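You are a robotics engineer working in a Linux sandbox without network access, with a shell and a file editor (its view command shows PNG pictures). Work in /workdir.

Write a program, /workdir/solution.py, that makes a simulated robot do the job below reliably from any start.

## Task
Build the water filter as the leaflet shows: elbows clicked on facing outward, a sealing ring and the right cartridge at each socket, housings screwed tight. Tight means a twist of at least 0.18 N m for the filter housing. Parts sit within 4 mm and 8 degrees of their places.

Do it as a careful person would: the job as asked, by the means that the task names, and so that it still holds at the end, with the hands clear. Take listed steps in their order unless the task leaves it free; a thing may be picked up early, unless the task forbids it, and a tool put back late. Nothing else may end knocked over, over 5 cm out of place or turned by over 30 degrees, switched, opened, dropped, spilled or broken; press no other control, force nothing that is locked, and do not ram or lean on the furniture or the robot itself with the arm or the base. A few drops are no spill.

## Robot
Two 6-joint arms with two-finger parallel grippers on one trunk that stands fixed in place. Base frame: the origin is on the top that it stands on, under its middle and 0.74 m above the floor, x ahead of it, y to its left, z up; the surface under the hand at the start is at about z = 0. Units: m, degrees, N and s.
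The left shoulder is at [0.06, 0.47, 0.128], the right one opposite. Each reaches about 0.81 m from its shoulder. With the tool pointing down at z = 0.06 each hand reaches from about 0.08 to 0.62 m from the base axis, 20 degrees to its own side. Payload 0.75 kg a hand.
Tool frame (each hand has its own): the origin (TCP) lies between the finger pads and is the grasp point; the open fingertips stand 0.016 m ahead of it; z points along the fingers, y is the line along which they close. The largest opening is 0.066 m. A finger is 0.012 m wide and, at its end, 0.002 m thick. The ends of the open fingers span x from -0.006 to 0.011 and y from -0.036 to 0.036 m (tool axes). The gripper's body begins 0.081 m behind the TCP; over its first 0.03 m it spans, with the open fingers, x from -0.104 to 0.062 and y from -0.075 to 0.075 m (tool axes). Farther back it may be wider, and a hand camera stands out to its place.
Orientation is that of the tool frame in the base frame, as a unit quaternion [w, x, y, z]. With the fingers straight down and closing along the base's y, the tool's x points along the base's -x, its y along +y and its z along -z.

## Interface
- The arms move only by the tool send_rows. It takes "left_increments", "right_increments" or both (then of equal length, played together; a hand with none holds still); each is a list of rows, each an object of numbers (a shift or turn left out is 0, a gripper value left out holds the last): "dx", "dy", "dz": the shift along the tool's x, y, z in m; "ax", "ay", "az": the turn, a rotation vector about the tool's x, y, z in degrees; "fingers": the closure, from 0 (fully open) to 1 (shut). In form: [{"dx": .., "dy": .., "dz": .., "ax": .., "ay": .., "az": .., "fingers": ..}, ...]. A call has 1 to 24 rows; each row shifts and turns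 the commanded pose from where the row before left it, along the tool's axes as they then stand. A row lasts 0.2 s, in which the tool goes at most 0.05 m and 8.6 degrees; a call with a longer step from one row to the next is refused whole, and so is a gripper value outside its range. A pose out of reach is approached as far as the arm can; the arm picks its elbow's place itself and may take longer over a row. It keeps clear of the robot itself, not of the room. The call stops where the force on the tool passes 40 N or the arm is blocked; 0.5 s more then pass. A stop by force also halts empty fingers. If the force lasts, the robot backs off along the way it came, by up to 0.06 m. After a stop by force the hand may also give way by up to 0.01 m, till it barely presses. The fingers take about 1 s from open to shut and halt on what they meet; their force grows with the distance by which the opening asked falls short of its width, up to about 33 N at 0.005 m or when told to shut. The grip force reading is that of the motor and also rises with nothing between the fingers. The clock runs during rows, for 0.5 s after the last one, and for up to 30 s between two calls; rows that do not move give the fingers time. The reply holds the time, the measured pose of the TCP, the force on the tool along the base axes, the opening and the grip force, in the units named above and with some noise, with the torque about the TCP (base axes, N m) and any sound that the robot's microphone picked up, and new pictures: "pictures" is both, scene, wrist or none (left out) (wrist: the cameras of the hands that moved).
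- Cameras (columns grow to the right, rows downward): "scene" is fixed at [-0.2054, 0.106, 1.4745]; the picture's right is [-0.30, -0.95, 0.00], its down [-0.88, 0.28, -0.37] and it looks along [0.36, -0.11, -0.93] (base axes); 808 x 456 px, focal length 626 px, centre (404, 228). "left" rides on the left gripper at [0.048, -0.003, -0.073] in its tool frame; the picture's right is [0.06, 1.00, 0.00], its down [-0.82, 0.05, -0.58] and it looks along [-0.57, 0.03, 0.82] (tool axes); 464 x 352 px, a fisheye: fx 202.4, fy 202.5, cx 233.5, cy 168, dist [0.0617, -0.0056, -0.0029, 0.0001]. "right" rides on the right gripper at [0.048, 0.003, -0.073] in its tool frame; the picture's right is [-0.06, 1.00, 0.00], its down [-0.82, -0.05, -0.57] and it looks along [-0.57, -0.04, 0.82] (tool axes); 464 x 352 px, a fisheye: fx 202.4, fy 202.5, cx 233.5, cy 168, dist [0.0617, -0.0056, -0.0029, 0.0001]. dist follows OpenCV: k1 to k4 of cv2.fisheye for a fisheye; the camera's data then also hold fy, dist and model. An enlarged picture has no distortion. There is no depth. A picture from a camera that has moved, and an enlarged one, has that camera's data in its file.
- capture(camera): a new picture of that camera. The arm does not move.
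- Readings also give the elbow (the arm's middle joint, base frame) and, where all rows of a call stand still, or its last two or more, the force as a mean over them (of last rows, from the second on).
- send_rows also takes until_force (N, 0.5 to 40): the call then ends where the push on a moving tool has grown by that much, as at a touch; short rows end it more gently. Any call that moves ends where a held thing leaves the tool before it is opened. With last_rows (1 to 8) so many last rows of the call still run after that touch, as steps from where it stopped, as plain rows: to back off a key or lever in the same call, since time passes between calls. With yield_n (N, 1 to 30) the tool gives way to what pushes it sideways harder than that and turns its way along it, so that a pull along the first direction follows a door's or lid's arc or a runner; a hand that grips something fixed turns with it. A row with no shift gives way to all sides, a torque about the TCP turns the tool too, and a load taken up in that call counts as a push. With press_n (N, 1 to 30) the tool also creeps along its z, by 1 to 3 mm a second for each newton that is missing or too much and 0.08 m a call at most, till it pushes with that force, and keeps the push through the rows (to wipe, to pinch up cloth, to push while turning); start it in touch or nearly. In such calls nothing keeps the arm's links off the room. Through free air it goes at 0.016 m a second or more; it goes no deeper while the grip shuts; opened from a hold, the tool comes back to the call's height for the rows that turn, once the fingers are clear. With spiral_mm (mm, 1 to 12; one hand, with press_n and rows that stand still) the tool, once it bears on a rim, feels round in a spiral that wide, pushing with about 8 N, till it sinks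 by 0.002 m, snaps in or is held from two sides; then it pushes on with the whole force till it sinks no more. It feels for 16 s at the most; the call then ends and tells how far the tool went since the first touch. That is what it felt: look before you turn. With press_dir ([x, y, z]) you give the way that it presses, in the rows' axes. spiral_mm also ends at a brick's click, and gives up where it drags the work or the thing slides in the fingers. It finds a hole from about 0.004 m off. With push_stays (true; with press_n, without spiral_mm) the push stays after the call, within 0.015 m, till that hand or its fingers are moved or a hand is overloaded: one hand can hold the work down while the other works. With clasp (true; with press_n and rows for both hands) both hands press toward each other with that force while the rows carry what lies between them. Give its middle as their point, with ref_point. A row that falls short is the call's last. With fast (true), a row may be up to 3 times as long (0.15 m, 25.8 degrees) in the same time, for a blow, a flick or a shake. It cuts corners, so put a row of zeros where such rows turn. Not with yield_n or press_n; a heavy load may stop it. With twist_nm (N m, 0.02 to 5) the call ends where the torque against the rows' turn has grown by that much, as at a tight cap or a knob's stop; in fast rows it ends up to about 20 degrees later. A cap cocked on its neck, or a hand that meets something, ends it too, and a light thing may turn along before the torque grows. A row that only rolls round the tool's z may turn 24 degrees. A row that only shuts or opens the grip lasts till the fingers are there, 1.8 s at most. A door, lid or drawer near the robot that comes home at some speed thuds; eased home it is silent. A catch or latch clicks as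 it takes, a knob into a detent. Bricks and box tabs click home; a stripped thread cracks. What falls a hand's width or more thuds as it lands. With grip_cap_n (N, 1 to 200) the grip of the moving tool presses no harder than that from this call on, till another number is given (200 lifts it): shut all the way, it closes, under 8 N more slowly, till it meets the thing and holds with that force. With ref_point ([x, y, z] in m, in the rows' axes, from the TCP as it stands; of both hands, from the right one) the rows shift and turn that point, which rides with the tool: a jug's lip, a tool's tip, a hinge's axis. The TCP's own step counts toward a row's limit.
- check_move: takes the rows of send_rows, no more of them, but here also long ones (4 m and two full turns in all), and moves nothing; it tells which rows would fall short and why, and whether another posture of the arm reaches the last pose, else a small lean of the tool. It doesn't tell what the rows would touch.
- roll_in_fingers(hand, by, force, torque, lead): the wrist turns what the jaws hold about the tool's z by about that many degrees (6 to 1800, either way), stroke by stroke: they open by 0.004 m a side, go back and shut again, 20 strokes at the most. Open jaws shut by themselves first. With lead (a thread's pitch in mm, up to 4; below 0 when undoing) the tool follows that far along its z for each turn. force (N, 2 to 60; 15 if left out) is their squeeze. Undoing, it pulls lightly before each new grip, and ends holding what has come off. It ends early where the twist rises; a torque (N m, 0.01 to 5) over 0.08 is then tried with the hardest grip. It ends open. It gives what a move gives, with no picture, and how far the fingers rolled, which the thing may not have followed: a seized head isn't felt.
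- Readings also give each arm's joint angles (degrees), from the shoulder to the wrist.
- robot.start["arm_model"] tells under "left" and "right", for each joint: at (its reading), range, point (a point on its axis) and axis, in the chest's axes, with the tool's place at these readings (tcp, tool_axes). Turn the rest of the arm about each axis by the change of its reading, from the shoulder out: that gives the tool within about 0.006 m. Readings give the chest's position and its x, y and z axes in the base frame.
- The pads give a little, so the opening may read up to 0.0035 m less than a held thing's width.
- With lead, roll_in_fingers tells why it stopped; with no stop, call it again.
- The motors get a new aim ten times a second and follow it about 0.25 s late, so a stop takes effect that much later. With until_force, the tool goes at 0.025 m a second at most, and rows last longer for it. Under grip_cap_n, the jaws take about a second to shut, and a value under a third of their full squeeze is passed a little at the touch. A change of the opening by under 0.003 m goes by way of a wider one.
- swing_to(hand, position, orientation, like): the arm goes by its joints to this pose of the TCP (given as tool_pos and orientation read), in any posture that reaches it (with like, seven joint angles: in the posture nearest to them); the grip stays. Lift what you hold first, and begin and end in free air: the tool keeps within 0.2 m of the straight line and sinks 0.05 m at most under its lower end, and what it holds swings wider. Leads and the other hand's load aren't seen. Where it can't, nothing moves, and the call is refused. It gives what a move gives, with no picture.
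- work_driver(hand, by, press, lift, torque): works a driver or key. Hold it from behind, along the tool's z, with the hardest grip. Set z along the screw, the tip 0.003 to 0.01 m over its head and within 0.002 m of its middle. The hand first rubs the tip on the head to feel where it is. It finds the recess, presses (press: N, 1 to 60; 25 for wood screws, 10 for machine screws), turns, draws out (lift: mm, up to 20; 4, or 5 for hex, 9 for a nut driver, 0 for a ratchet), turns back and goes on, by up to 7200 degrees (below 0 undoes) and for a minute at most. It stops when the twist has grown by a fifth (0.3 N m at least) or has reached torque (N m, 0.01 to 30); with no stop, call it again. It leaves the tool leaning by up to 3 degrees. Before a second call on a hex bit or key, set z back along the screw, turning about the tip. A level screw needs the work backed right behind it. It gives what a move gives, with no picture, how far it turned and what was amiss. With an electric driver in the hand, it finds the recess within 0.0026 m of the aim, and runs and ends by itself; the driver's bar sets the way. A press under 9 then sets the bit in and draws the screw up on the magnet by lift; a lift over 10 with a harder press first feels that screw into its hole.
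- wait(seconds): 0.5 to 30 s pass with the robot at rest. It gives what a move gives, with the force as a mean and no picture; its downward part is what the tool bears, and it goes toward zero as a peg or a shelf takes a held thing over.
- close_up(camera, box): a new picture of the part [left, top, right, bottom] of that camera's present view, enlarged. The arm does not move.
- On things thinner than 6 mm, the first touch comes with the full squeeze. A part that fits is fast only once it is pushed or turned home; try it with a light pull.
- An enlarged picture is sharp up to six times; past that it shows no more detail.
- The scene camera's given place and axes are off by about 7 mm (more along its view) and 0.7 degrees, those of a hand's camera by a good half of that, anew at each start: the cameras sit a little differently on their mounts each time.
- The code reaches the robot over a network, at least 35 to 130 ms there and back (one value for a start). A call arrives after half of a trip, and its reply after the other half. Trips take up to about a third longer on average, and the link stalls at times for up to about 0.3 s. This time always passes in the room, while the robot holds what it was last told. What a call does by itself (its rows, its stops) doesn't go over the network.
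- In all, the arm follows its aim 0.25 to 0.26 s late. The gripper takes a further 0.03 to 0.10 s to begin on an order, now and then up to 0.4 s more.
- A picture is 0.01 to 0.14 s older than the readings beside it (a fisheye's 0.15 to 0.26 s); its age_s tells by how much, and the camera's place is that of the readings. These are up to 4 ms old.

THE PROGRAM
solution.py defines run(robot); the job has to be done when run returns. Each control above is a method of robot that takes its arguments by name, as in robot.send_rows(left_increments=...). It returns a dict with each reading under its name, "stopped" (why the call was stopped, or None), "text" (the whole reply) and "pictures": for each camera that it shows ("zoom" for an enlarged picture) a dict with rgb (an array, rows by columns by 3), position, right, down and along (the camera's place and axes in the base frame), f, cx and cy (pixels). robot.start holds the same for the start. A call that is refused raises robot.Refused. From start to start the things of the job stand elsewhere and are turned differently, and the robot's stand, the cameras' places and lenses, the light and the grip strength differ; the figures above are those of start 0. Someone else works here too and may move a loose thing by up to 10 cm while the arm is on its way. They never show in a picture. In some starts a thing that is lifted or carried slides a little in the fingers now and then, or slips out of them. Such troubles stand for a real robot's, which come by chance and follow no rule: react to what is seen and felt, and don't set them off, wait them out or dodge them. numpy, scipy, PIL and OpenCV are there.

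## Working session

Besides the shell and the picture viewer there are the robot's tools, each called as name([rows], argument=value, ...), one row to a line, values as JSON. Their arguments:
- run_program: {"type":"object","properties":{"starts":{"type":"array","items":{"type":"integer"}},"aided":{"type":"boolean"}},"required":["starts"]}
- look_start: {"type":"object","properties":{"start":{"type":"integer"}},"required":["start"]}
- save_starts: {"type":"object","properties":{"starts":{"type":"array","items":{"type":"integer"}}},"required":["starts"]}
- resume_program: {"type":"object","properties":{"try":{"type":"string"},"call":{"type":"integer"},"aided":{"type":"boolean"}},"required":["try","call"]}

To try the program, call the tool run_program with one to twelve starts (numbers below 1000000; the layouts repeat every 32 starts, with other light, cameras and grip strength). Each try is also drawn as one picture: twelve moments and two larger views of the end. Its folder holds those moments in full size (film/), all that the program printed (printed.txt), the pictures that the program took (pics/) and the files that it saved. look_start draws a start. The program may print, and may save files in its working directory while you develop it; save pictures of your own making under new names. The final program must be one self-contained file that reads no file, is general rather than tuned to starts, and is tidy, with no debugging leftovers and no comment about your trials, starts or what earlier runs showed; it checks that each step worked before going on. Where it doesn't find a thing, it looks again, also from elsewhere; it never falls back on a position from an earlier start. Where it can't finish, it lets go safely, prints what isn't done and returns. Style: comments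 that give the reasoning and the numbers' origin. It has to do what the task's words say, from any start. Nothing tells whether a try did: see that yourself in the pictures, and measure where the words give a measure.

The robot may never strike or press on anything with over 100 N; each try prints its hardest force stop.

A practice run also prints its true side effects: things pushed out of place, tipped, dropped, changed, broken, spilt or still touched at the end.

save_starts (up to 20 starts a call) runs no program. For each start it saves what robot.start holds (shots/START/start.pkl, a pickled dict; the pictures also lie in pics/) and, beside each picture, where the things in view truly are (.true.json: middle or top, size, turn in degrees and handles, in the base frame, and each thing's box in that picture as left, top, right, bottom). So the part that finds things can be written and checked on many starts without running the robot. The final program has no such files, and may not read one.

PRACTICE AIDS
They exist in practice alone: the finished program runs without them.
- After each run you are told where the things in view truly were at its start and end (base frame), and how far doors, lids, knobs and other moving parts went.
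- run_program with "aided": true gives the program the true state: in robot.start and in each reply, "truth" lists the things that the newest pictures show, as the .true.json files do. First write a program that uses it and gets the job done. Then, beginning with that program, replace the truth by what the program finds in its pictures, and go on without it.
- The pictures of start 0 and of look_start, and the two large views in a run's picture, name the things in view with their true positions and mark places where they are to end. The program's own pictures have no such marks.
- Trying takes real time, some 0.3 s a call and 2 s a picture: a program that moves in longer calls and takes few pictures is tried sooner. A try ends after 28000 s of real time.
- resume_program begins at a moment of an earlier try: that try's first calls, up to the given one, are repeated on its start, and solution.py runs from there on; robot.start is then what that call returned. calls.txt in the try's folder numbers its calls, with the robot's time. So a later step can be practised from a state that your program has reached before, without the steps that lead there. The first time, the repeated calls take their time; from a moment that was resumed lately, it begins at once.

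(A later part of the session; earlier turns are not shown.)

```bash
cd /workdir/src; cat 50_room.py 60_find.py
```

```text
# ---------------------------------------------------------------------------
# What is in the way, and paths round it.
# ---------------------------------------------------------------------------

# The table top that the robot is bolted to; walls rise from its far and right edges.
TABLE_X, TABLE_Y = (-0.05, 0.74), (-0.645, 0.55)
# No part is taller than a housing on a board or on its socket.
TALLEST = 0.17
# Kept from all things on the way: the soft arm cuts corners by about half of it.
MARGIN = 0.02


def balls(points, radius):
    return np.c_[points, np.broadcast_to(radius, len(points))]


# The hand behind its fingers as balls (x, y, z, radius) in the tool frame, each with some
# 6 mm to spare: the rail, the fisheye, the bracket opposite it, and the wrist.
HAND_BALLS = np.vstack([
    balls(grid((-0.024, 0.012, 3), (-0.064, 0.064, 8), (-0.09, -0.09, 1)), 0.021),
    balls(grid((0.03, 0.051, 2), (0, 0, 1), (-0.079, -0.079, 1)), 0.02),
    balls(grid((-0.098, -0.098, 1), (-0.014, 0.014, 3), (-0.11, -0.098, 2)), 0.021),
    balls(grid((-0.075, -0.05, 2), (-0.012, 0.012, 2), (-0.118, -0.118, 1)), 0.025),
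    balls(grid((-0.005, -0.005, 1), (0, 0, 1), (-0.2, -0.125, 4)), 0.046)])


def finger_balls(width):
    """The fingers, which have next to nothing to spare at their tips and more farther back."""
    rows = []
    for z, x_low, x_high, inner, outer, radius in (
            (0.0155, 0.0, 0.0075, 0.001, 0.001, 0.001), (0.008, -0.002, 0.009, 0.0015, 0.003, 0.0015),
            (0.0, -0.004, 0.01, 0.0025, 0.006, 0.0025), (-0.01, -0.006, 0.011, 0.004, 0.009, 0.004),
            (-0.022, -0.01, 0.014, 0.006, 0.014, 0.006), (-0.04, -0.02, 0.021, 0.009, 0.022, 0.009),
            (-0.06, -0.016, 0.018, 0.013, 0.02, 0.012)):
        y = width / 2 + np.array([inner, outer])
        rows.append(balls(box(np.linspace(x_low, x_high, 3), np.r_[y, -y], (z,)), radius))
    return np.vstack(rows)


OPEN_FINGERS = finger_balls(OPEN)


class Block:
    """A box, or with one half size less a cylinder about z, centred on its pose."""

    def __init__(self, T, *half):
        self.into, self.centre, self.half = inv(T), T[:3, 3], np.array(half)
        self.reach = np.linalg.norm(half)

    def distance(self, points):
        p = apply(self.into, points)
        if len(self.half) == 2:
            p = np.stack([np.hypot(p[..., 0], p[..., 1]), p[..., 2]], -1)
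        beyond = np.abs(p) - self.half
        return np.linalg.norm(np.maximum(beyond, 0), axis=-1) + np.minimum(beyond.max(-1), 0)


def rod(a, b, radius):
    return Block(pose((a + b) / 2, frame(b - a)), radius, np.linalg.norm(b - a) / 2 + radius / 2)


def blocks_at(T, cylinders):
    return [Block(T @ middle, radius, half) for middle, radius, half in cylinders]


def base_blocks(T):
    blocks = [Block(T @ pose((0, 0, SLAB[2] / 2)), *SLAB / 2)]
    blocks += [Block(T @ pose((*c, SOCKET_TOP / 2)), SOCKET_RADIUS, SOCKET_TOP / 2) for c in SOCKETS]
    return blocks + [Block(T @ pose((*c, STEM_TOP / 2)), STEM_RADIUS, STEM_TOP / 2) for c in STEMS]


def leaflet_block(T):
    lean = frame(LEAFLET_TOP)
    middle = LEAFLET_TOP / 2 + 0.045 * lean[:, 1]
    return Block(T @ pose(middle, lean), LEAFLET_HALF_WIDTH + 0.005, 0.05, np.linalg.norm(LEAFLET_TOP) / 2 + 0.005)


def segment_distance(points, a, b):
    along = b - a
    share = np.clip(((points - a) * along).sum(-1, keepdims=True) / (along * along).sum(-1, keepdims=True), 0, 1)
    return np.linalg.norm(points - a - share * along, axis=-1)


class Space:
    """The room as one arm meets it, with its fingers at a given opening and perhaps more that rides on the hand."""

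    def __init__(self, arm, blocks, width, *more_balls):
        self.arm, self.blocks = arm, blocks
        self.balls = np.vstack([finger_balls(width), HAND_BALLS, *more_balls])

    def clearance(self, q):
        """Least gap to anything, for each set of joint angles (n, 6); -1 outside the joints' ranges."""
        q = np.atleast_2d(q)
        result, valid = np.full(len(q), -1.0), np.flatnonzero(in_range(q))
        for first in range(0, len(valid), 200):
            some = valid[first:first + 200]
            result[some] = self._clearance(q[some])
        return result

    def _clearance(self, q):
        shoulder = self.arm.origin
        elbow, wrist, tool, _ = links(q, shoulder)
        hand = np.einsum("nij,kj->nki", tool[:, :3, :3], self.balls[:, :3]) + tool[:, None, :3, 3]
        limb = elbow[:, None] + np.linspace(0, 1, 7)[:, None] * (wrist - elbow)[:, None]
        points = np.concatenate([hand, limb], 1)
        radii = np.r_[self.balls[:, 3], 0.075, 0.07, 0.05, 0.05, 0.05, 0.05, 0.05]
        walls = np.minimum(TABLE_X[1] - points[..., 0], points[..., 1] - TABLE_Y[0])
        least = (np.minimum(points[..., 2], walls - 0.01) - radii).min(1)
        for block in self.blocks:
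            near = np.linalg.norm(points - block.centre, axis=-1) - radii < block.reach + 0.04
            which, ball = np.nonzero(near)
            np.minimum.at(least, which, block.distance(points[near]) - radii[ball])
        # The hand against its own arm; the balls next to the wrist belong there.
        far = np.linalg.norm(self.balls[:, :3] + HAND * Z, axis=1) > 0.085
        for a, b, radius in ((shoulder, elbow[:, None], 0.04), (elbow[:, None], wrist[:, None], 0.016)):
            least = np.minimum(least, (segment_distance(hand[:, far], a, b) - radius - self.balls[far, 3]).min(1))
        # By check_move, the robot keeps the fingers, taken as wide open, up to 0.136 m from the arm's foot.
        foot = np.einsum("nji,nj->ni", tool[:, :3, :3], shoulder * [1, 1, 0] - tool[:, :3, 3])
        stand = np.linalg.norm(foot[:, None] - OPEN_FINGERS[:, :3], axis=-1) - OPEN_FINGERS[:, 3] - 0.138
        return np.minimum(np.minimum(least, stand.min(1)), 0.04)

    def clearance_at(self, tools):
        return self.clearance(self.arm.joints_for(tools))

    def passable(self, a, b):
        """Whether the straight joint path keeps the margin, bar what its two ends themselves lack."""
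        path = np.linspace(a, b, 2 + int(np.abs(b - a).max() / 1.5))
        gaps = self._clearance(path)
        way = np.r_[0, np.cumsum(np.linalg.norm(np.diff(links(path, self.arm.origin)[2][:, :3, 3], axis=0), axis=1))]
        needed = np.minimum(MARGIN, np.minimum(gaps[0] + 0.15 * way, gaps[-1] + 0.15 * (way[-1] - way)) - 0.002)
        return bool(np.all(gaps >= needed))

    def ways_out(self, q):
        """Free postures with the hand raised or drawn back from this one."""
        tool = links(q, self.arm.origin)[2]
        inward = unit((self.arm.origin - tool[:3, 3]) * [1, 1, 0])
        moves = [up * Z + back * inward for up in (0.03, 0.07, 0.12, 0.18, 0.25) for back in (0, 0.05, 0.12)]
        raised = self.arm.joints_for([shifted(tool, move) for move in moves] + [backed(tool, 0.04), backed(tool, 0.09)])
        # Tipping the whole arm back at the shoulder raises the hand in any posture.
        tipped = [q - [0, a, b, 0, -c, 0] for a, b, c in ((12, 0, 6), (25, 0, 15), (35, -10, 20), (25, 20, 35))]
        options = np.vstack([raised, np.clip(tipped, LOWEST, HIGHEST)])
        return options[(self.clearance(options) > MARGIN) & (np.abs(options - q).max(1) < 100)]

    def route(self, goal):
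        """Corners of the shortest free joint path to the goal, by way of raised postures where need be."""
        ends = np.array([self.arm.joints, goal])
        high = np.array([[share * ends[0, 0] + (1 - share) * ends[1, 0], shoulder, 75, 0, wrist, end[5]]
                         for share in (0, 0.5, 1) for shoulder, wrist in ((-30, 115), (-10, 80)) for end in ends])
        stops = np.vstack([ends, self.ways_out(ends[0]), self.ways_out(ends[1]), high[self.clearance(high) > MARGIN]])
        # Joints count by how far they move the hand; each corner costs a little as well.
        lengths = np.linalg.norm((stops[:, None] - stops) * [1, 1, 0.7, 0.3, 0.4, 0.2], axis=-1) + 3
        if self.arm.holding is None:
            # Things may have been moved since they were seen, so an empty hand would rather cross above them all.
            places = links(stops, self.arm.origin)[2][:, :3, 3]
            low = np.maximum(TALLEST + 0.04 - places[:, 2], 0)
            lengths += 1500 * (low[:, None] + low) * np.linalg.norm((places[:, None] - places)[..., :2], axis=-1)
        checked = set()
        while True:
            path = shortest_path(lengths)
            if path is None:
                raise NoWay(f"the {self.arm.side} arm finds no free path")
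            for leg in zip(path, path[1:]):
                if leg not in checked and not self.passable(*stops[list(leg)]):
                    lengths[leg] = np.inf
                    break
                checked.add(leg)
            else:
                return stops[path[1:]]


def shortest_path(lengths):
    """The stops of the shortest way from stop 0 to stop 1, or None."""
    _, before = dijkstra(lengths, indices=0, return_predecessors=True)
    path = [1]
    while before[path[0]] >= 0:
        path.insert(0, int(before[path[0]]))
    return path if path[0] == 0 else None
# ---------------------------------------------------------------------------
# Finding things anywhere on the table.
# ---------------------------------------------------------------------------

COLOURS = ("red", "green", "blue", "black", "white")


def ramp(values, low, high):
    return np.clip((values - low) / (high - low), 0, 1)


def colour_shares(log, usual):
    """How much each pixel has of each of the COLOURS, against the picture's usual colour.

    Against that, rings read about 0.7 in red, elbows 0.4 in green or 0.9 in blue, and carbon 1.3 darker."""
    r, g, b = np.moveaxis(log - usual, -1, 0)
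    red, green, blue = ramp(r - g, 0.2, 0.45), ramp(g - (r + b) / 2, 0.12, 0.3), ramp(b - r, 0.4, 0.65)
    plain = 1 - np.maximum(red, np.maximum(green, blue))
    light = (r + g + b) / 3
    return np.stack([red, green, blue, plain * ramp(-light, 0.75, 1.1), plain * ramp(light, -0.3, 0.1)], -1)


class Evidence:
    """What some views together show at each point over the table: level edges and colours.

    Each view is spread along its rays. What truly is at a point adds up over the views, and the rest blurs."""

    STEP, TOP = 0.004, 0.144

    def __init__(self, views):
        self.origin = np.array([TABLE_X[0], TABLE_Y[0], 0.0])
        nx, ny, nz = np.ceil((np.array([TABLE_X[1], TABLE_Y[1], self.TOP]) - self.origin) / self.STEP).astype(int)
        sums = np.zeros((nz, nx, ny, 3 + len(COLOURS)), np.float32)
        for view in views:
            plan, corner, cell = self.plan(view)
            for k in range(nz):
                # A higher level shows the same rays, drawn together toward the camera.
                scale = view.eye[2] / (view.eye[2] - k * self.STEP)
                x, y = (view.eye[:2] + scale * (self.origin - view.eye)[:2] - corner) / cell
                size = scale * self.STEP / cell
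                sums[k] += cv2.warpAffine(plan, np.array([[size, 0, y], [0, size, x]]), (ny, nx),
                                          flags=cv2.INTER_LINEAR | cv2.WARP_INVERSE_MAP)
        # A point that only one view shows, and that at a slant, counts for little.
        self.channels = np.ascontiguousarray(np.moveaxis(sums[..., 1:] / (sums[..., :1] + 0.4), -1, 0))

    @staticmethod
    def plan(view, cell=0.002):
        """The view laid flat on the table: weight, then edge direction and colours times that weight."""
        span = np.arange(-1.5 * view.eye[2], 1.5 * view.eye[2], cell)
        places = np.stack(np.meshgrid(view.eye[0] + span, view.eye[1] + span, [0.0], indexing="ij"), -1)[:, :, 0]
        pixels = view.pixels(places)
        shown = cv2.erode(view.shows(pixels).astype(np.uint8), np.ones((5, 5)))
        weight = shown * ramp(-unit(places - view.eye)[..., 2], 0.55, 0.9)
        log = view.sample(view.blurred(0.7), pixels)
        along_x, along_y = np.gradient(cv2.GaussianBlur(log, (0, 0), 1.3), axis=(0, 1))
        # Squaring the gradient as a complex number makes a step count the same whichever side is lighter.
        edge = ((along_x + 1j * along_y) ** 2).mean(-1)
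        edge /= np.abs(edge) + 0.015 ** 2
        usual = np.median(log[weight > 0.5], 0)
        layers = np.dstack([np.ones_like(weight), edge.real, edge.imag, colour_shares(log, usual)])
        return (layers * weight[..., None]).astype(np.float32), places[0, 0, :2], cell

    def clear(self, blocks, margin=0.005):
        """Forgets what shows at things that are already known."""
        for block in blocks:
            reach = block.reach + margin
            low = np.maximum((block.centre - reach - self.origin) / self.STEP, 0).astype(int)
            high = np.maximum((block.centre + reach - self.origin) / self.STEP + 2, 0).astype(int)
            part = self.channels[:, low[2]:high[2], low[0]:high[0], low[1]:high[1]]
            cells = np.moveaxis(np.indices(part.shape[1:])[[1, 2, 0]], 0, -1) + low
            part[:, block.distance(self.origin + self.STEP * cells) < margin] = 0

    def summed(self, channel, points, weights):
        """For each place on the table, the weighted mean of a channel at these points from there."""
        _, nx, ny = self.channels[channel].shape
        # In the flattened volume a step in space is one fixed step, which makes this quick.
        flat, total = self.channels[channel].ravel(), np.zeros(nx * ny, np.float32)
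        for first, weight in zip(np.rint(points / self.STEP).astype(int) @ [ny, 1, nx * ny], weights):
            if 0 <= first <= len(flat) - len(total):
                total = cv2.scaleAdd(flat[first:first + len(total)], float(weight), total, total)
        return total.reshape(nx, ny) / len(points)

    def score(self, shape, T, colour, core):
        """How well each place on the table suits a shape that rests there as in T."""
        points, directions, _ = shape(apply(inv(T), 0.6 * Z)).arrays()
        pick = np.linspace(0, len(points) - 1, min(len(points), 60)).astype(int)
        points, directions = apply(T, points[pick]), directions[pick] @ T[:3, :3].T
        across = -(directions[:, 0] + 1j * directions[:, 1]) ** 2
        edges = self.summed(0, points, across.real) + self.summed(1, points, across.imag)
        if colour is None:
            return edges
        share = self.summed(2 + COLOURS.index(colour), apply(T, core), np.ones(len(core)))
        # Sheen on the table looks white too, so that white things are told mainly by their edges.
        return edges * ramp(share, 0, 0.4) if colour == "white" else share * (0.5 + edges)

    def proposals(self, shape, rests, places, poses, colour=None, core=None):
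        """For each of the likeliest places, its likeliest poses."""
        scores = np.array([self.score(shape, T, colour, core) for T in rests])
        best, result = scores.max(0), []
        peaks = np.argwhere((best >= cv2.dilate(best, np.ones((9, 9)))) & (best > max(0.1, 0.2 * best.max())))
        for peak in peaks[np.argsort(-best[tuple(peaks.T)])[:places]]:
            low = np.maximum(peak - 4, 0)
            window = scores[:, low[0]:peak[0] + 5, low[1]:peak[1] + 5]
            result.append([])
            for k in np.argsort(-window.max((1, 2)))[:poses]:
                cell = low + np.unravel_index(window[k].argmax(), window[k].shape)
                result[-1].append(shifted(rests[k], self.origin + self.STEP * np.r_[cell, 0]))
        return result


def headings(*degrees):
    return [pose(axes=rz(yaw)) for yaw in range(*degrees)]


def showing(views, point, count):
    """The nearest views that show a point."""
    views = [view for view in views if view.shows(view.pixels(point[None]))[0] and not view.screened(point[None])[0]]
    return sorted(views, key=lambda view: np.linalg.norm(view.eye - point))[:count]


def part_spread(part, shift, degrees):
    """Covariance of a part's pose about its middle."""
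    return part.unspun(spread_about(np.eye(4), spread(shift, degrees), pose(part.centroid)))


def colour_match(views, part, T):
    """How much the part's core would show its colour in these views."""
    shares = []
    for view in views:
        pixels = view.pixels(apply(T, part.core()))
        usual = np.median(view.log[view.free][::20], 0)
        shares += list(colour_shares(view.sample(view.log, pixels), usual)[view.shows(pixels), COLOURS.index(part.colour)])
    return np.mean(shares) if shares else 0.0


def agreement(views, shape, T, reaches=(3, 2)):
    """The support for a pose when each view may be off by what the calibration leaves over."""
    fits = [fit([view], shape, T, spread(0.0015, 0.7), reaches=reaches) for view in views]
    return sum(each.count for each in fits) / max(sum(each.visible for each in fits), 1)


def best_fit(views, part, starts, reaches=(4, 3)):
    """The best fit of a part to several views, from any of these starting poses."""
    loose = part_spread(part, 0.005, 10)
    rough = sorted((fit(views, part.outline, T, loose, reaches=reaches) for T in starts), key=lambda each: -each.support)
    fits = [fit(views, part.outline, each.pose, loose, reaches=(3, 2, 2)) for each in rough[:5]
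            if each.support > rough[0].support - 0.12]
    for each in fits:
        each.support = agreement(views, part.outline, each.pose, (*reaches[1:], 2))
    return max(fits, key=lambda each: each.support)


def orientation(views, part):
    """The best fit of any of a part's alternative poses to enlarged views.

    From postures so unlike each other the cameras disagree by up to 10 mm, so each
    view is slid to suit, and the fit tells how the part is turned but not where it is."""
    def centred(T):
        return [view.slid((T - search(view, part.outline, T, spread(0.006, 0.01)))[:3, 3]) for view in views]

    def reconciled(slid, T, *passes):
        for reaches in passes:
            slid = [view.slid((T - fit([view], part.outline, T, spread(0.004, 0.01), reaches=reaches).pose)[:3, 3])
                    for view in slid]
            found = fit(slid, part.outline, T, part_spread(part, 0.002, 10), reaches=reaches[1:])
            T = found.pose
        return found

    # Some 1.2 pixels to the millimetre let the first fits reach far enough.
    views = [view.shrunk(max(1, round(view.focal[0] / np.linalg.norm(view.eye - part.middle) / 1200))) for view in views]
    first = centred(part.pose)
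    rough = sorted((reconciled(first, T, (8, 5, 3)) for T in part.alternatives()), key=lambda each: -each.support)
    return max((reconciled(centred(each.pose), each.pose, (5, 3, 2), (3, 2, 2)) for each in rough[:8]),
               key=lambda each: each.support)


def sought(evidence, views, part, count, last_seen):
    """The poses of up to so many parts like this one. They are sought first where they were last seen."""
    places, fits = 14 if part.colour == "white" else 3 + count, []
    proposals = evidence.proposals(part.sketch, part.rests(), places, 4, part.colour, part.core())
    for starts in [[T] for T in last_seen if T is not None] + proposals:
        near = showing(views, apply(starts[0], part.centroid), 5)
        if len(near) < 2:
            continue
        found = best_fit(near, part, starts)
        if found.support > part.least_support and colour_match(near, part, found.pose) > part.least_colour:
            fits.append(found)
        if sum(each.support > part.least_support + 0.15 for each in apart(fits, part)) >= count:
            break
    return [each.pose for each in apart(fits, part)[:count]]


def apart(fits, part):
    """The fits, best first, without those that share their place with a better one."""
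    kept = []
    for found in sorted(fits, key=lambda each: -each.support):
        core = apply(found.pose, np.vstack([part.core(), part.centroid]))
        if all(block.distance(core).min() > 0 for other in kept for block in blocks_at(other.pose, part.cylinders())):
            kept.append(found)
    return kept
```

```bash
cd /workdir/src; cat 70_bench.py 75_plan.py
```

```text
# ---------------------------------------------------------------------------
# The workbench: what is known to stand on it, and looking it over.
# ---------------------------------------------------------------------------

# Poses of the right hand (x, y, z, azimuth, lean, roll) from which each spot of its half
# of the table shows from three sides or more. The left hand uses their mirror images.
LOOKOUTS = np.array([(0.27, -0.42, 0.37, 0, 20, 0), (0.3, -0.3, 0.37, 20, 15, 0), (0.2, -0.18, 0.28, 104, -15, 90),
                     (0.32, -0.12, 0.29, 53, 0, 90), (0.38, -0.24, 0.29, 36, 0, 90), (0.38, -0.4, 0.28, 49, -15, -45),
                     (0.38, -0.54, 0.28, 28, -15, -45), (0.26, -0.48, 0.29, -43, -15, -45)])
# How a thing that stands flat on the table may be off its first guess.
FLAT = spread((0.01, 0.01, 0.001), (0.2, 0.2, 3))


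class Bench:
    def __init__(self, robot):
        self.link = Link(robot)
        self.arms = [Arm(self.link, side) for side in SIDES]
        self.calibration = Calibration(self.arms)
        self.base, self.boards, self.leaflet = self.calibration.base, self.calibration.boards, None
        self.elbows = [Elbow("blue elbow", "blue"), Elbow("green elbow", "green")]
        self.rings = [Ring("sealing ring", "red") for _ in SOCKETS]
        self.cartridges = [Cartridge("sediment cartridge", "white"), Cartridge("carbon cartridge", "black"),
                           Cartridge("membrane cartridge", "blue")]
        self.housings = [Housing("filter housing", "white") for _ in SOCKETS]
        self.parts = self.elbows + self.rings + self.cartridges + self.housings
        self.surveyed = False
        self.random = np.random.default_rng(0)

    def other(self, arm):
        return self.arms[1 - self.arms.index(arm)]

    def placed(self, but=()):
        """(part, pose) of the found parts that are in no hand."""
        held = [arm.holding for arm in self.arms]
        return [(part, part.pose if part.seat is None else self.base.pose @ part.seat) for part in self.parts
                if part.pose is not None and part not in held and part not in but]

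    # -- What is in the way.

    def robot_blocks(self):
        """The mast between the arms, and the arms' stands."""
        stands = [Block(pose(arm.shoulder * [1, 1, 0]), 0.105, 0.05) for arm in self.arms]
        return [Block(pose((0, 0, 0.4)), 0.06, 0.4)] + stands

    def board_blocks(self):
        blocks = []
        for T in (board.pose for board in self.boards if board.found):
            blocks.append(Block(T @ pose((0, 0, BOARD[2] / 2)), *BOARD / 2))
            # The ribs run along whichever side of a board has a raised ring.
            ribs = [Block(T @ side @ pose((RIBS_OUT, 0, 0)), *RIBS_HALF, RIB_TOP) for side in headings(0, 360, 90)]
            for ring, at in self.placed():
                if ring in self.rings and ring.middle[2] > (BOARD[2] + RIB_TOP + ring.height) / 2:
                    nearest = min(ribs, key=lambda block: abs(apply(block.into, at[:3, 3])[0]))
                    if nearest.distance(at[:3, 3]) < 0.02 and nearest not in blocks:
                        blocks.append(nearest)
        return blocks

    def blocks(self, but=()):
        """All that stands on the table."""
        blocks = self.robot_blocks()
        # Until it is found, the leaflet may be anywhere at the back of the table.
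        blocks.append(Block(pose((0.65, 0, 0)), 0.17, 0.45, LEAFLET_TOP[2] + 0.01) if self.leaflet is None
                      else leaflet_block(self.leaflet))
        if not self.surveyed:
            return blocks + [Block(pose((0.4, 0, 0)), 0.3, 0.7, TALLEST)]
        blocks += base_blocks(self.base.pose) + self.board_blocks()
        return blocks + [block for part, T in self.placed(but) for block in blocks_at(T, part.cylinders())]

    def screens(self, but=()):
        """All that may hide a thing from a camera."""
        poses = self.placed(but) + [(arm.holding, arm.load) for arm in self.arms
                                    if arm.holding is not None and arm.holding not in but]
        screens = [block for part, T in poses for block in blocks_at(T, part.opaque())]
        if self.base.found and self.base not in but:
            screens += base_blocks(self.base.pose)
        return screens

    def space(self, arm):
        other = self.other(arm)
        elbow, wrist, tool, _ = links(other.joints, other.origin)
        limbs = [rod(other.origin, elbow, 0.07), rod(elbow, wrist, 0.06), rod(wrist, tool[:3, 3], 0.11)]
        load = [] if arm.holding is None else [balls(apply(arm.in_hand, arm.holding.skin()), 0.002)]
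        return Space(arm, self.blocks() + limbs, arm.width, *load)

    # -- Getting about.

    def travel(self, arm, tool):
        """Takes the arm to a tool pose through free air."""
        goal = arm.joints_for(tool)
        if not in_range(goal):
            raise NoWay(f"the {arm.side} arm cannot reach there")
        stopped = arm.follow(self.space(arm).route(goal))
        distance, degrees = gap(arm.tool, tool)
        if distance > 0.03 or degrees > 8:
            raise NoWay(f"the {arm.side} arm fell short by {distance:.3f} m ({stopped})")

    def visit(self, arm, tool):
        """Travels to a pose that is only one of many that would do; whether it got there."""
        try:
            self.travel(arm, tool)
        except NoWay:
            return False
        return True

    def rest(self, arm):
        """Parks the hand high up near its shoulder, clear of the other arm and of the parts."""
        side = np.sign(arm.shoulder[1])
        tool = pose(arm.shoulder * [1, 1, 0] + [0.2, -0.06 * side, 0.3], leaning(-17 * side, 15))
        if np.any(np.greater(gap(arm.tool, tool), (0.03, 20))):
            self.travel(arm, tool)

    def viewpoints(self, arm, target, distances, leans, swings, rolls):
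        """Free tool poses that show the target in the upper part of the picture, above the fingers."""
        azimuth, poses = heading(target - arm.origin), []
        sight = unit([-0.2, 0, 1])
        for distance, lean, swing, roll in itertools.product(distances, leans, swings, rolls):
            axes = leaning(azimuth + swing, lean, roll)
            poses.append(pose(target - axes @ (distance * sight + arm.nominal_mount[:3, 3]), axes))
        poses = np.array(poses)
        return poses[self.space(arm).clearance_at(poses) > MARGIN]

    # -- The base, and the calibration that rests on it.

    def base_in_sight(self, arm, tools):
        """For each tool pose, how many times as much of the base's outline would show as a sighting needs."""
        lens, screens, counts = arm.masked(arm.lens.at(arm.camera)), self.screens([self.base, arm.holding]), []
        for tool in tools:
            load = [] if arm.holding is None else blocks_at(tool @ arm.in_hand, arm.holding.opaque())
            view = lens.at(tool @ arm.nominal_mount).behind(screens + load)
            points = apply(self.base.pose, visible_edges(view, base_outline, self.base.pose)[0])
            counts.append(view.shows(view.pixels(points)).sum())
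        return np.array(counts) / Calibration.LEAST_POINTS

    def sight(self, arm, view, landmark, shift=0.0, degrees=0.0):
        """A landmark's pose as this view shows it, or None. It may have moved by about so much."""
        before = self.calibration.covariance.copy()
        landmark.loosen(shift, degrees)
        seen = self.calibration.sight(arm, view.behind(self.screens([landmark])), landmark)
        if seen is None:
            self.calibration.covariance = before
        return seen

    def look_by_landmark(self, arm, point):
        """A view whose pose is taken from the landmark next to the point, so that it agrees with the survey."""
        picture = arm.picture()
        marks = [mark for mark in (self.base, *self.boards) if mark.found]
        for mark in sorted(marks, key=lambda mark: np.linalg.norm(mark.pose[:3, 3] - point))[:2]:
            seen = self.sight(arm, arm.view(picture), mark, 0.001, 0.3)
            if seen is not None:
                return arm.view(picture).at(mark.pose @ inv(seen) @ arm.camera)
        return arm.view(picture)

    def spot_base(self, shots, evidence):
        """Seeks the base afresh in pictures, each with the arm as it stood; whether it was found."""
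        before = self.base.pose
        for T in itertools.chain(*evidence.proposals(base_outline, headings(0, 360, 3), 3, 2)):
            self.base.guess(T, 0.02, 5)
            nearest = sorted(shots, key=lambda shot: gap(shot[0].camera, T)[0])[:6]
            if sum(self.sight(arm, arm.view(picture), self.base) is not None for arm, picture in nearest):
                self.base.found = True
                return True
        self.base.guess(before, 0.002, 1)
        return False

    def find_base(self, arm):
        for target in ((0.27, -0.03, 0), (0.25, 0.1, 0), (0.25, -0.16, 0), (0.4, -0.03, 0), (0.15, -0.03, 0)):
            poses = self.viewpoints(arm, np.array(target), (0.4, 0.35), (10, 20, 30), (0, 20, -20), (0, 30, -30))
            if len(poses) and self.visit(arm, poses[0]):
                picture = arm.picture()
                if self.spot_base([(arm, picture)], Evidence([arm.view(picture)])):
                    return
        raise Trouble("the filter base was not found")

    def calibrate(self, arm):
        """Views the base from postures as unlike each other as may be."""
        for _ in range(3):
            self.calibration.learn_mount(arm, arm.picture())
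        for attempt in range(3):
            if attempt or not self.base.found:
                self.find_base(arm)
            poses = self.viewpoints(arm, self.base.pose[:3, 3], (0.29, 0.36), (-15, 0, 15, 30, 45),
                                    (-50, -25, 0, 25, 50), (-90, -45, 0, 45, 90))
            postures, chosen = arm.joints_for(poses) * [1, 1, 1, 1.5, 1.5, 0.5], []
            for _ in range(7):
                apart = np.linalg.norm(postures[:, None] - postures[chosen or [attempt]], axis=-1).min(1)
                chosen.append(int(apart.argmax()))
            sightings = [self.visit(arm, poses[k]) and self.sight(arm, arm.look(), self.base) is not None
                         for k in sorted(chosen, key=lambda k: postures[k, 5])]
            if sum(sightings) >= 4:
                return
        raise Trouble(f"the {arm.side} hand's camera could not be calibrated")

    # -- Looking the table over.

    def look_round(self, scatter):
        """Pictures from all lookouts, each with the arm as it stood. With scatter, from somewhat elsewhere."""
        shots = []
        for arm in self.arms:
            side = -np.sign(arm.shoulder[1])
            for lookout in LOOKOUTS * [1, side, 1, side, 1, side]:
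                tries = lookout + scatter * self.random.normal(size=(20, 6)) * [0.05, 0.05, 0.01, 15, 10, 30]
                poses = np.array([pose(each[:3], leaning(*each[3:])) for each in tries])
                poses = poses[self.space(arm).clearance_at(poses) > MARGIN]
                if len(poses) and self.visit(arm, poses[0]):
                    shots.append((arm.frozen(), arm.picture()))
            self.rest(arm)
        return shots

    def find_fixtures(self, shots):
        """Finds the base, the boards and the leaflet. The boards carry the calibration out to the table's sides."""
        views = [arm.view(picture) for arm, picture in shots]
        evidence = Evidence(views)
        nearest = sorted(shots, key=lambda shot: gap(shot[0].camera, self.base.pose)[0])[:6]
        self.base.loosen(0.001, 0.3)
        if not sum(self.sight(arm, arm.view(picture), self.base) is not None for arm, picture in nearest):
            self.spot_base(shots, evidence)
        evidence.clear(base_blocks(self.base.pose))
        fits = [fit(showing(views, T[:3, 3], 8) or views, board_outline, T, FLAT, reaches=(5, 3, 2, 2))
                for T, in evidence.proposals(board_outline, headings(0, 90, 2), 4, 1)]
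        for board, found in zip(self.boards, sorted(fits, key=lambda each: -each.support)):
            board.guess(found.pose, 0.01, 2)
            near = [shot for shot in shots if gap(shot[0].camera, found.pose)[0] < 0.47]
            sightings = [self.calibration.sight(arm, arm.view(picture), board) is not None for arm, picture in near]
            board.found = any(sightings) or found.support > 0.55
        evidence.clear(self.board_blocks(), 0.012)
        # The leaflet faces the robot, more or less.
        fits = [fit(showing(views, T[:3, 3], 8) or views, leaflet_outline, T, FLAT, reaches=(8, 5, 3, 2))
                for T, in evidence.proposals(leaflet_outline, headings(-120, -60, 1), 8, 1)]
        found = max(fits, key=lambda each: each.support, default=None)
        if found is not None and found.support > 0.55:
            self.leaflet = found.pose

    def find_parts(self, shots, last_seen):
        """Finds all parts that are not yet fitted, those that are easiest to tell first."""
        for part in self.parts:
            if part.seat is None:
                part.pose = None
        views, base = [arm.view(picture) for arm, picture in shots], self.base.pose
        evidence = Evidence(views)
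        evidence.clear(self.robot_blocks() + [Block(pose(arm.shoulder), 0.1, 0.1) for arm in self.arms], 0.015)
        evidence.clear([block for part, T in self.placed() for block in blocks_at(T, part.cylinders())], 0.003)
        evidence.clear([] if self.leaflet is None else [leaflet_block(self.leaflet)], 0)
        labels = [Block(base @ pose((c[0], LABEL_Y, SLAB[2])), *LABEL_HALF, 0.004) for c in SOCKETS]
        white, black, blue = self.cartridges
        for group, known in ((self.rings, []), (self.elbows[1:], []), ([blue], labels), (self.elbows[:1], []),
                             ([black], base_blocks(base)), (self.housings, []), ([white], [])):
            evidence.clear(known)
            missing = [part for part in group if part.pose is None]
            if missing:
                screens = self.screens()
                poses = sought(evidence, [view.behind(screens) for view in views], missing[0], len(missing),
                               [last_seen[part] for part in missing])
                for part, T in zip(missing, poses):
                    part.pose = T
                    evidence.clear(blocks_at(T, part.cylinders()))

    def survey(self):
        """Looks the whole table over, and again from elsewhere while something is missing."""
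        for arm in self.arms:
            self.rest(arm)
        again, self.surveyed, shots = self.surveyed, False, []
        last_seen = {part: part.pose for part in self.parts}
        for scatter in (again, True, True):
            shots += self.look_round(scatter)
            self.find_fixtures(shots)
            self.find_parts(shots, last_seen)
            if self.leaflet is not None and all(part.pose is not None for part in self.parts):
                break
        self.surveyed = True
# ---------------------------------------------------------------------------
# Choosing arm and grip, and where to stand a part in between.
# ---------------------------------------------------------------------------

# The hand comes to a part, and leaves it, along the fingers from this far back.
STAND_OFF = 0.055
# A part is lifted this far before it is carried, which takes it off any peg or stem.
LIFT = 0.04
# And it clears what is on the base by this much before it is lowered.
HEADROOM = 0.012


def usable(part, grips):
    """The grips that keep the body of the hand off the part."""
    blocks = blocks_at(np.eye(4), part.cylinders())
    return np.array([T for T in grips
                     if all((block.distance(apply(T, HAND_BALLS[:, :3])) > HAND_BALLS[:, 3]).all() for block in blocks)])


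class Move:
    """Taking a part at rest with a grip, to set it down at stage or, if that is None, to fit it."""

    def __init__(self, cost, arm=None, rest=None, grip_pose=None, lift=LIFT, stage=None):
        self.cost, self.arm, self.rest, self.grip, self.lift, self.stage = cost, arm, rest, grip_pose, lift, stage


class Planner:
    # Taking and putting each have a merit of 2 at best, so that a perfect move costs 1.5.
    MOVE_COST = 5.5

    def __init__(self, bench):
        self.bench = bench
        # Tool poses at which something went wrong.
        self.shunned = []

    def merits(self, arm, part, rests, grips, lift, least_gap):
        """How well each grip (columns) suits the part at each resting pose (rows); -inf where it won't do.

        The hand must get there and away with open fingers, close them, and be able to rise by lift."""
        tools = (rests[:, None] @ grips).reshape(-1, 4, 4)
        closed = finger_balls(2 * part.radius)
        space = Space(arm, self.bench.blocks([part]), part.opening, closed[closed[:, 2] > -0.005])
        lean = np.degrees(np.arccos(np.clip(-tools[:, 2, 2], -1, 1)))
        slant = np.degrees(np.arcsin(np.clip(tools[:, 2, 1], -1, 1)))
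        # The tool's x points up where the camera is above the hand; below it, it sees more of the work.
        merit = -(lean / 50) ** 2 - (slant / 18) ** 2 - np.clip(tools[:, 2, 0], 0, 1)
        for T in self.shunned:
            alike = (np.abs(tools[:, :3, 1] @ T[:3, 1]) > 0.97) & (tools[:, :3, 2] @ T[:3, 2] > 0.93)
            merit -= 2 * (alike & (np.linalg.norm(tools[:, :3, 3] - T[:3, 3], axis=1) < 0.015))
        alive = np.flatnonzero((lean < 85) & (np.abs(slant) < 38))
        worst, home = np.full(len(tools), np.inf), arm.joints_for(tools)
        for back, up in ((0, 0), (0, lift), (STAND_OFF, 0), (0.02, 0), (0, lift / 2)):
            q = arm.joints_for(pose((0, 0, up)) @ backed(tools[alive], back))
            gaps = np.where(np.abs(q - home[alive]).max(1) < 60, space.clearance(q), -1)
            slack = np.minimum(q - LOWEST, HIGHEST - q).min(1)
            # Gaps are known to about 2 mm, so one that is smaller may be none.
            ease = np.minimum(gaps / 0.012, 1) + np.minimum(gaps / 0.002 - 1, 0) + np.minimum(slack / 15, 1)
            worst[alive] = np.minimum(worst[alive], ease)
            alive = alive[gaps > least_gap]
        result = np.full(len(tools), -np.inf)
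        result[alive] = merit[alive] + worst[alive]
        return result.reshape(len(rests), len(grips))

    def table(self, part, T, grips, lift=LIFT, least_gap=0.0002):
        """Merits by arm, by likeness of the pose, and by grip."""
        return np.array([self.merits(arm, part, part.likenesses(T), grips, lift, least_gap) for arm in self.bench.arms])

    def free_spots(self, part, room, count):
        """Places on the bare table with this much room round them, spread out and near the part's way."""
        bench = self.bench
        places = grid((0.08, 0.62, 19), (-0.55, 0.45, 34), (0.006, 0.006, 1))
        free = np.min([block.distance(places + z * Z) for block in bench.blocks([part]) for z in (0, 0.06)], 0)
        reach = np.min([np.abs(np.linalg.norm(places - arm.shoulder, axis=1) - 0.4) for arm in bench.arms], 0)
        detour = segment_distance(places, part.middle, bench.base.pose[:3, 3])
        merit, spots = np.where(free > room, np.minimum(free - room, 0.07) - 0.3 * reach - 0.1 * detour, -np.inf), []
        while len(spots) < count and merit.max() > -np.inf:
            spots.append(places[merit.argmax()] * [1, 1, 0])
            merit[np.linalg.norm(places - spots[-1], axis=1) < 0.09] = -np.inf
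        return spots

    def stages(self, part, lying):
        """Poses in which the part may be set down on the table."""
        if lying:
            attitudes = [rz(yaw) @ tipped for yaw in range(0, 360, 45) for tipped in part.lying]
            spots = self.free_spots(part, part.height / 2 + 0.035, 3)
        else:
            attitudes = [rz(yaw) for yaw in (range(0, 360, 45) if len(part.spins) == 1 else [0])]
            spots = self.free_spots(part, part.radius + 0.03, 8 if len(attitudes) == 1 else 4)
        return [shifted(part.resting(axes), spot) for spot in spots for axes in attitudes]

    def fitting_merits(self, part, seat, grips):
        """The merits at the seat. A tall part's foot only shows if the camera is well off its axis."""
        cameras = grips @ self.bench.arms[0].nominal_mount[:, 3]
        blind = 3 * ramp(-np.hypot(cameras[:, 0], cameras[:, 1]), -0.045, -0.025) * (part.height > 0.05)
        goal = shifted(self.bench.base.pose @ seat, part.drop * Z)
        return self.table(part, goal, grips, part.clears + HEADROOM) - blind

    def plan(self, part, seat, direct_only=False):
        """The first move of the cheapest way to get the part to its seat; with poorer grips if there is none."""
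        move = self.plan_with(usable(part, part.grips()), part, seat, 0.0002, direct_only)
        for least_gap in (0.0002, -0.003):
            if move.arm is None and not direct_only:
                move = self.plan_with(usable(part, part.grips() + part.makeshift_grips()), part, seat, least_gap, False)
        return move

    def plan_with(self, grips, part, seat, least_gap, direct_only):
        start = part.grounded()
        is_over_seat = np.linalg.norm(part.middle - apply(self.bench.base.pose @ seat, part.centroid)) < 0.04
        lift = max(LIFT, (part.clears + HEADROOM) * is_over_seat)
        # Coming down off the middle lets one finger into a narrow gap beside the part.
        asides = [pose(y * Y) for y in (0, 0.003, -0.003)]
        taking = np.array([self.table(part, start, grips @ aside, lift, least_gap) - 0.4 * (k > 0)
                           for k, aside in enumerate(asides)])
        if taking.max() == -np.inf:
            return Move(np.inf)
        stages, tables = [None, None], [taking.max((0, 2)), self.fitting_merits(part, seat, grips).max(1)]
        # More ways of setting it down are tried only while the best way so far is a poor one.
        for lying, good_enough in ((None, 3.7), (False, 8), (True, 0)):
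            if lying is not None:
                more = self.stages(part, lying)
                stages += more
                tables += [self.table(part, shifted(T, part.drop * Z), grips).max(1) for T in more]
            flat = np.array(tables).reshape(len(tables), -1)
            costs = self.MOVE_COST - np.array([(row + flat).max(1) for row in flat])
            path = shortest_path(costs)
            cost = np.inf if path is None else costs[path[:-1], path[1:]].sum()
            if direct_only or cost < good_enough:
                break
        if path is None:
            return Move(cost)
        k, g = np.unravel_index((tables[0] + tables[path[1]]).argmax(), tables[0].shape)
        aside, likeness = np.unravel_index(taking[:, k, :, g].argmax(), taking[:, k, :, g].shape)
        rest = part.likenesses(start)[likeness]
        return Move(cost, self.bench.arms[k], rest, grips[g] @ asides[aside], lift, stages[path[1]])

    def best_pose(self, arm, goals, lift):
        """Among poses for the held part and their likenesses, the one that suits the hand best."""
        part, poses = arm.holding, np.vstack([arm.holding.likenesses(T) for T in goals])
        # The grip is never quite the one that was planned, which the hand's model has some room for.
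        merits = self.merits(arm, part, pose(part.drop * Z) @ poses, inv(arm.in_hand)[None], lift, -0.004)[:, 0]
        if merits.max() == -np.inf:
            raise Trouble(f"the {part.name} sits badly in the hand")
        return poses[merits.argmax()]
```

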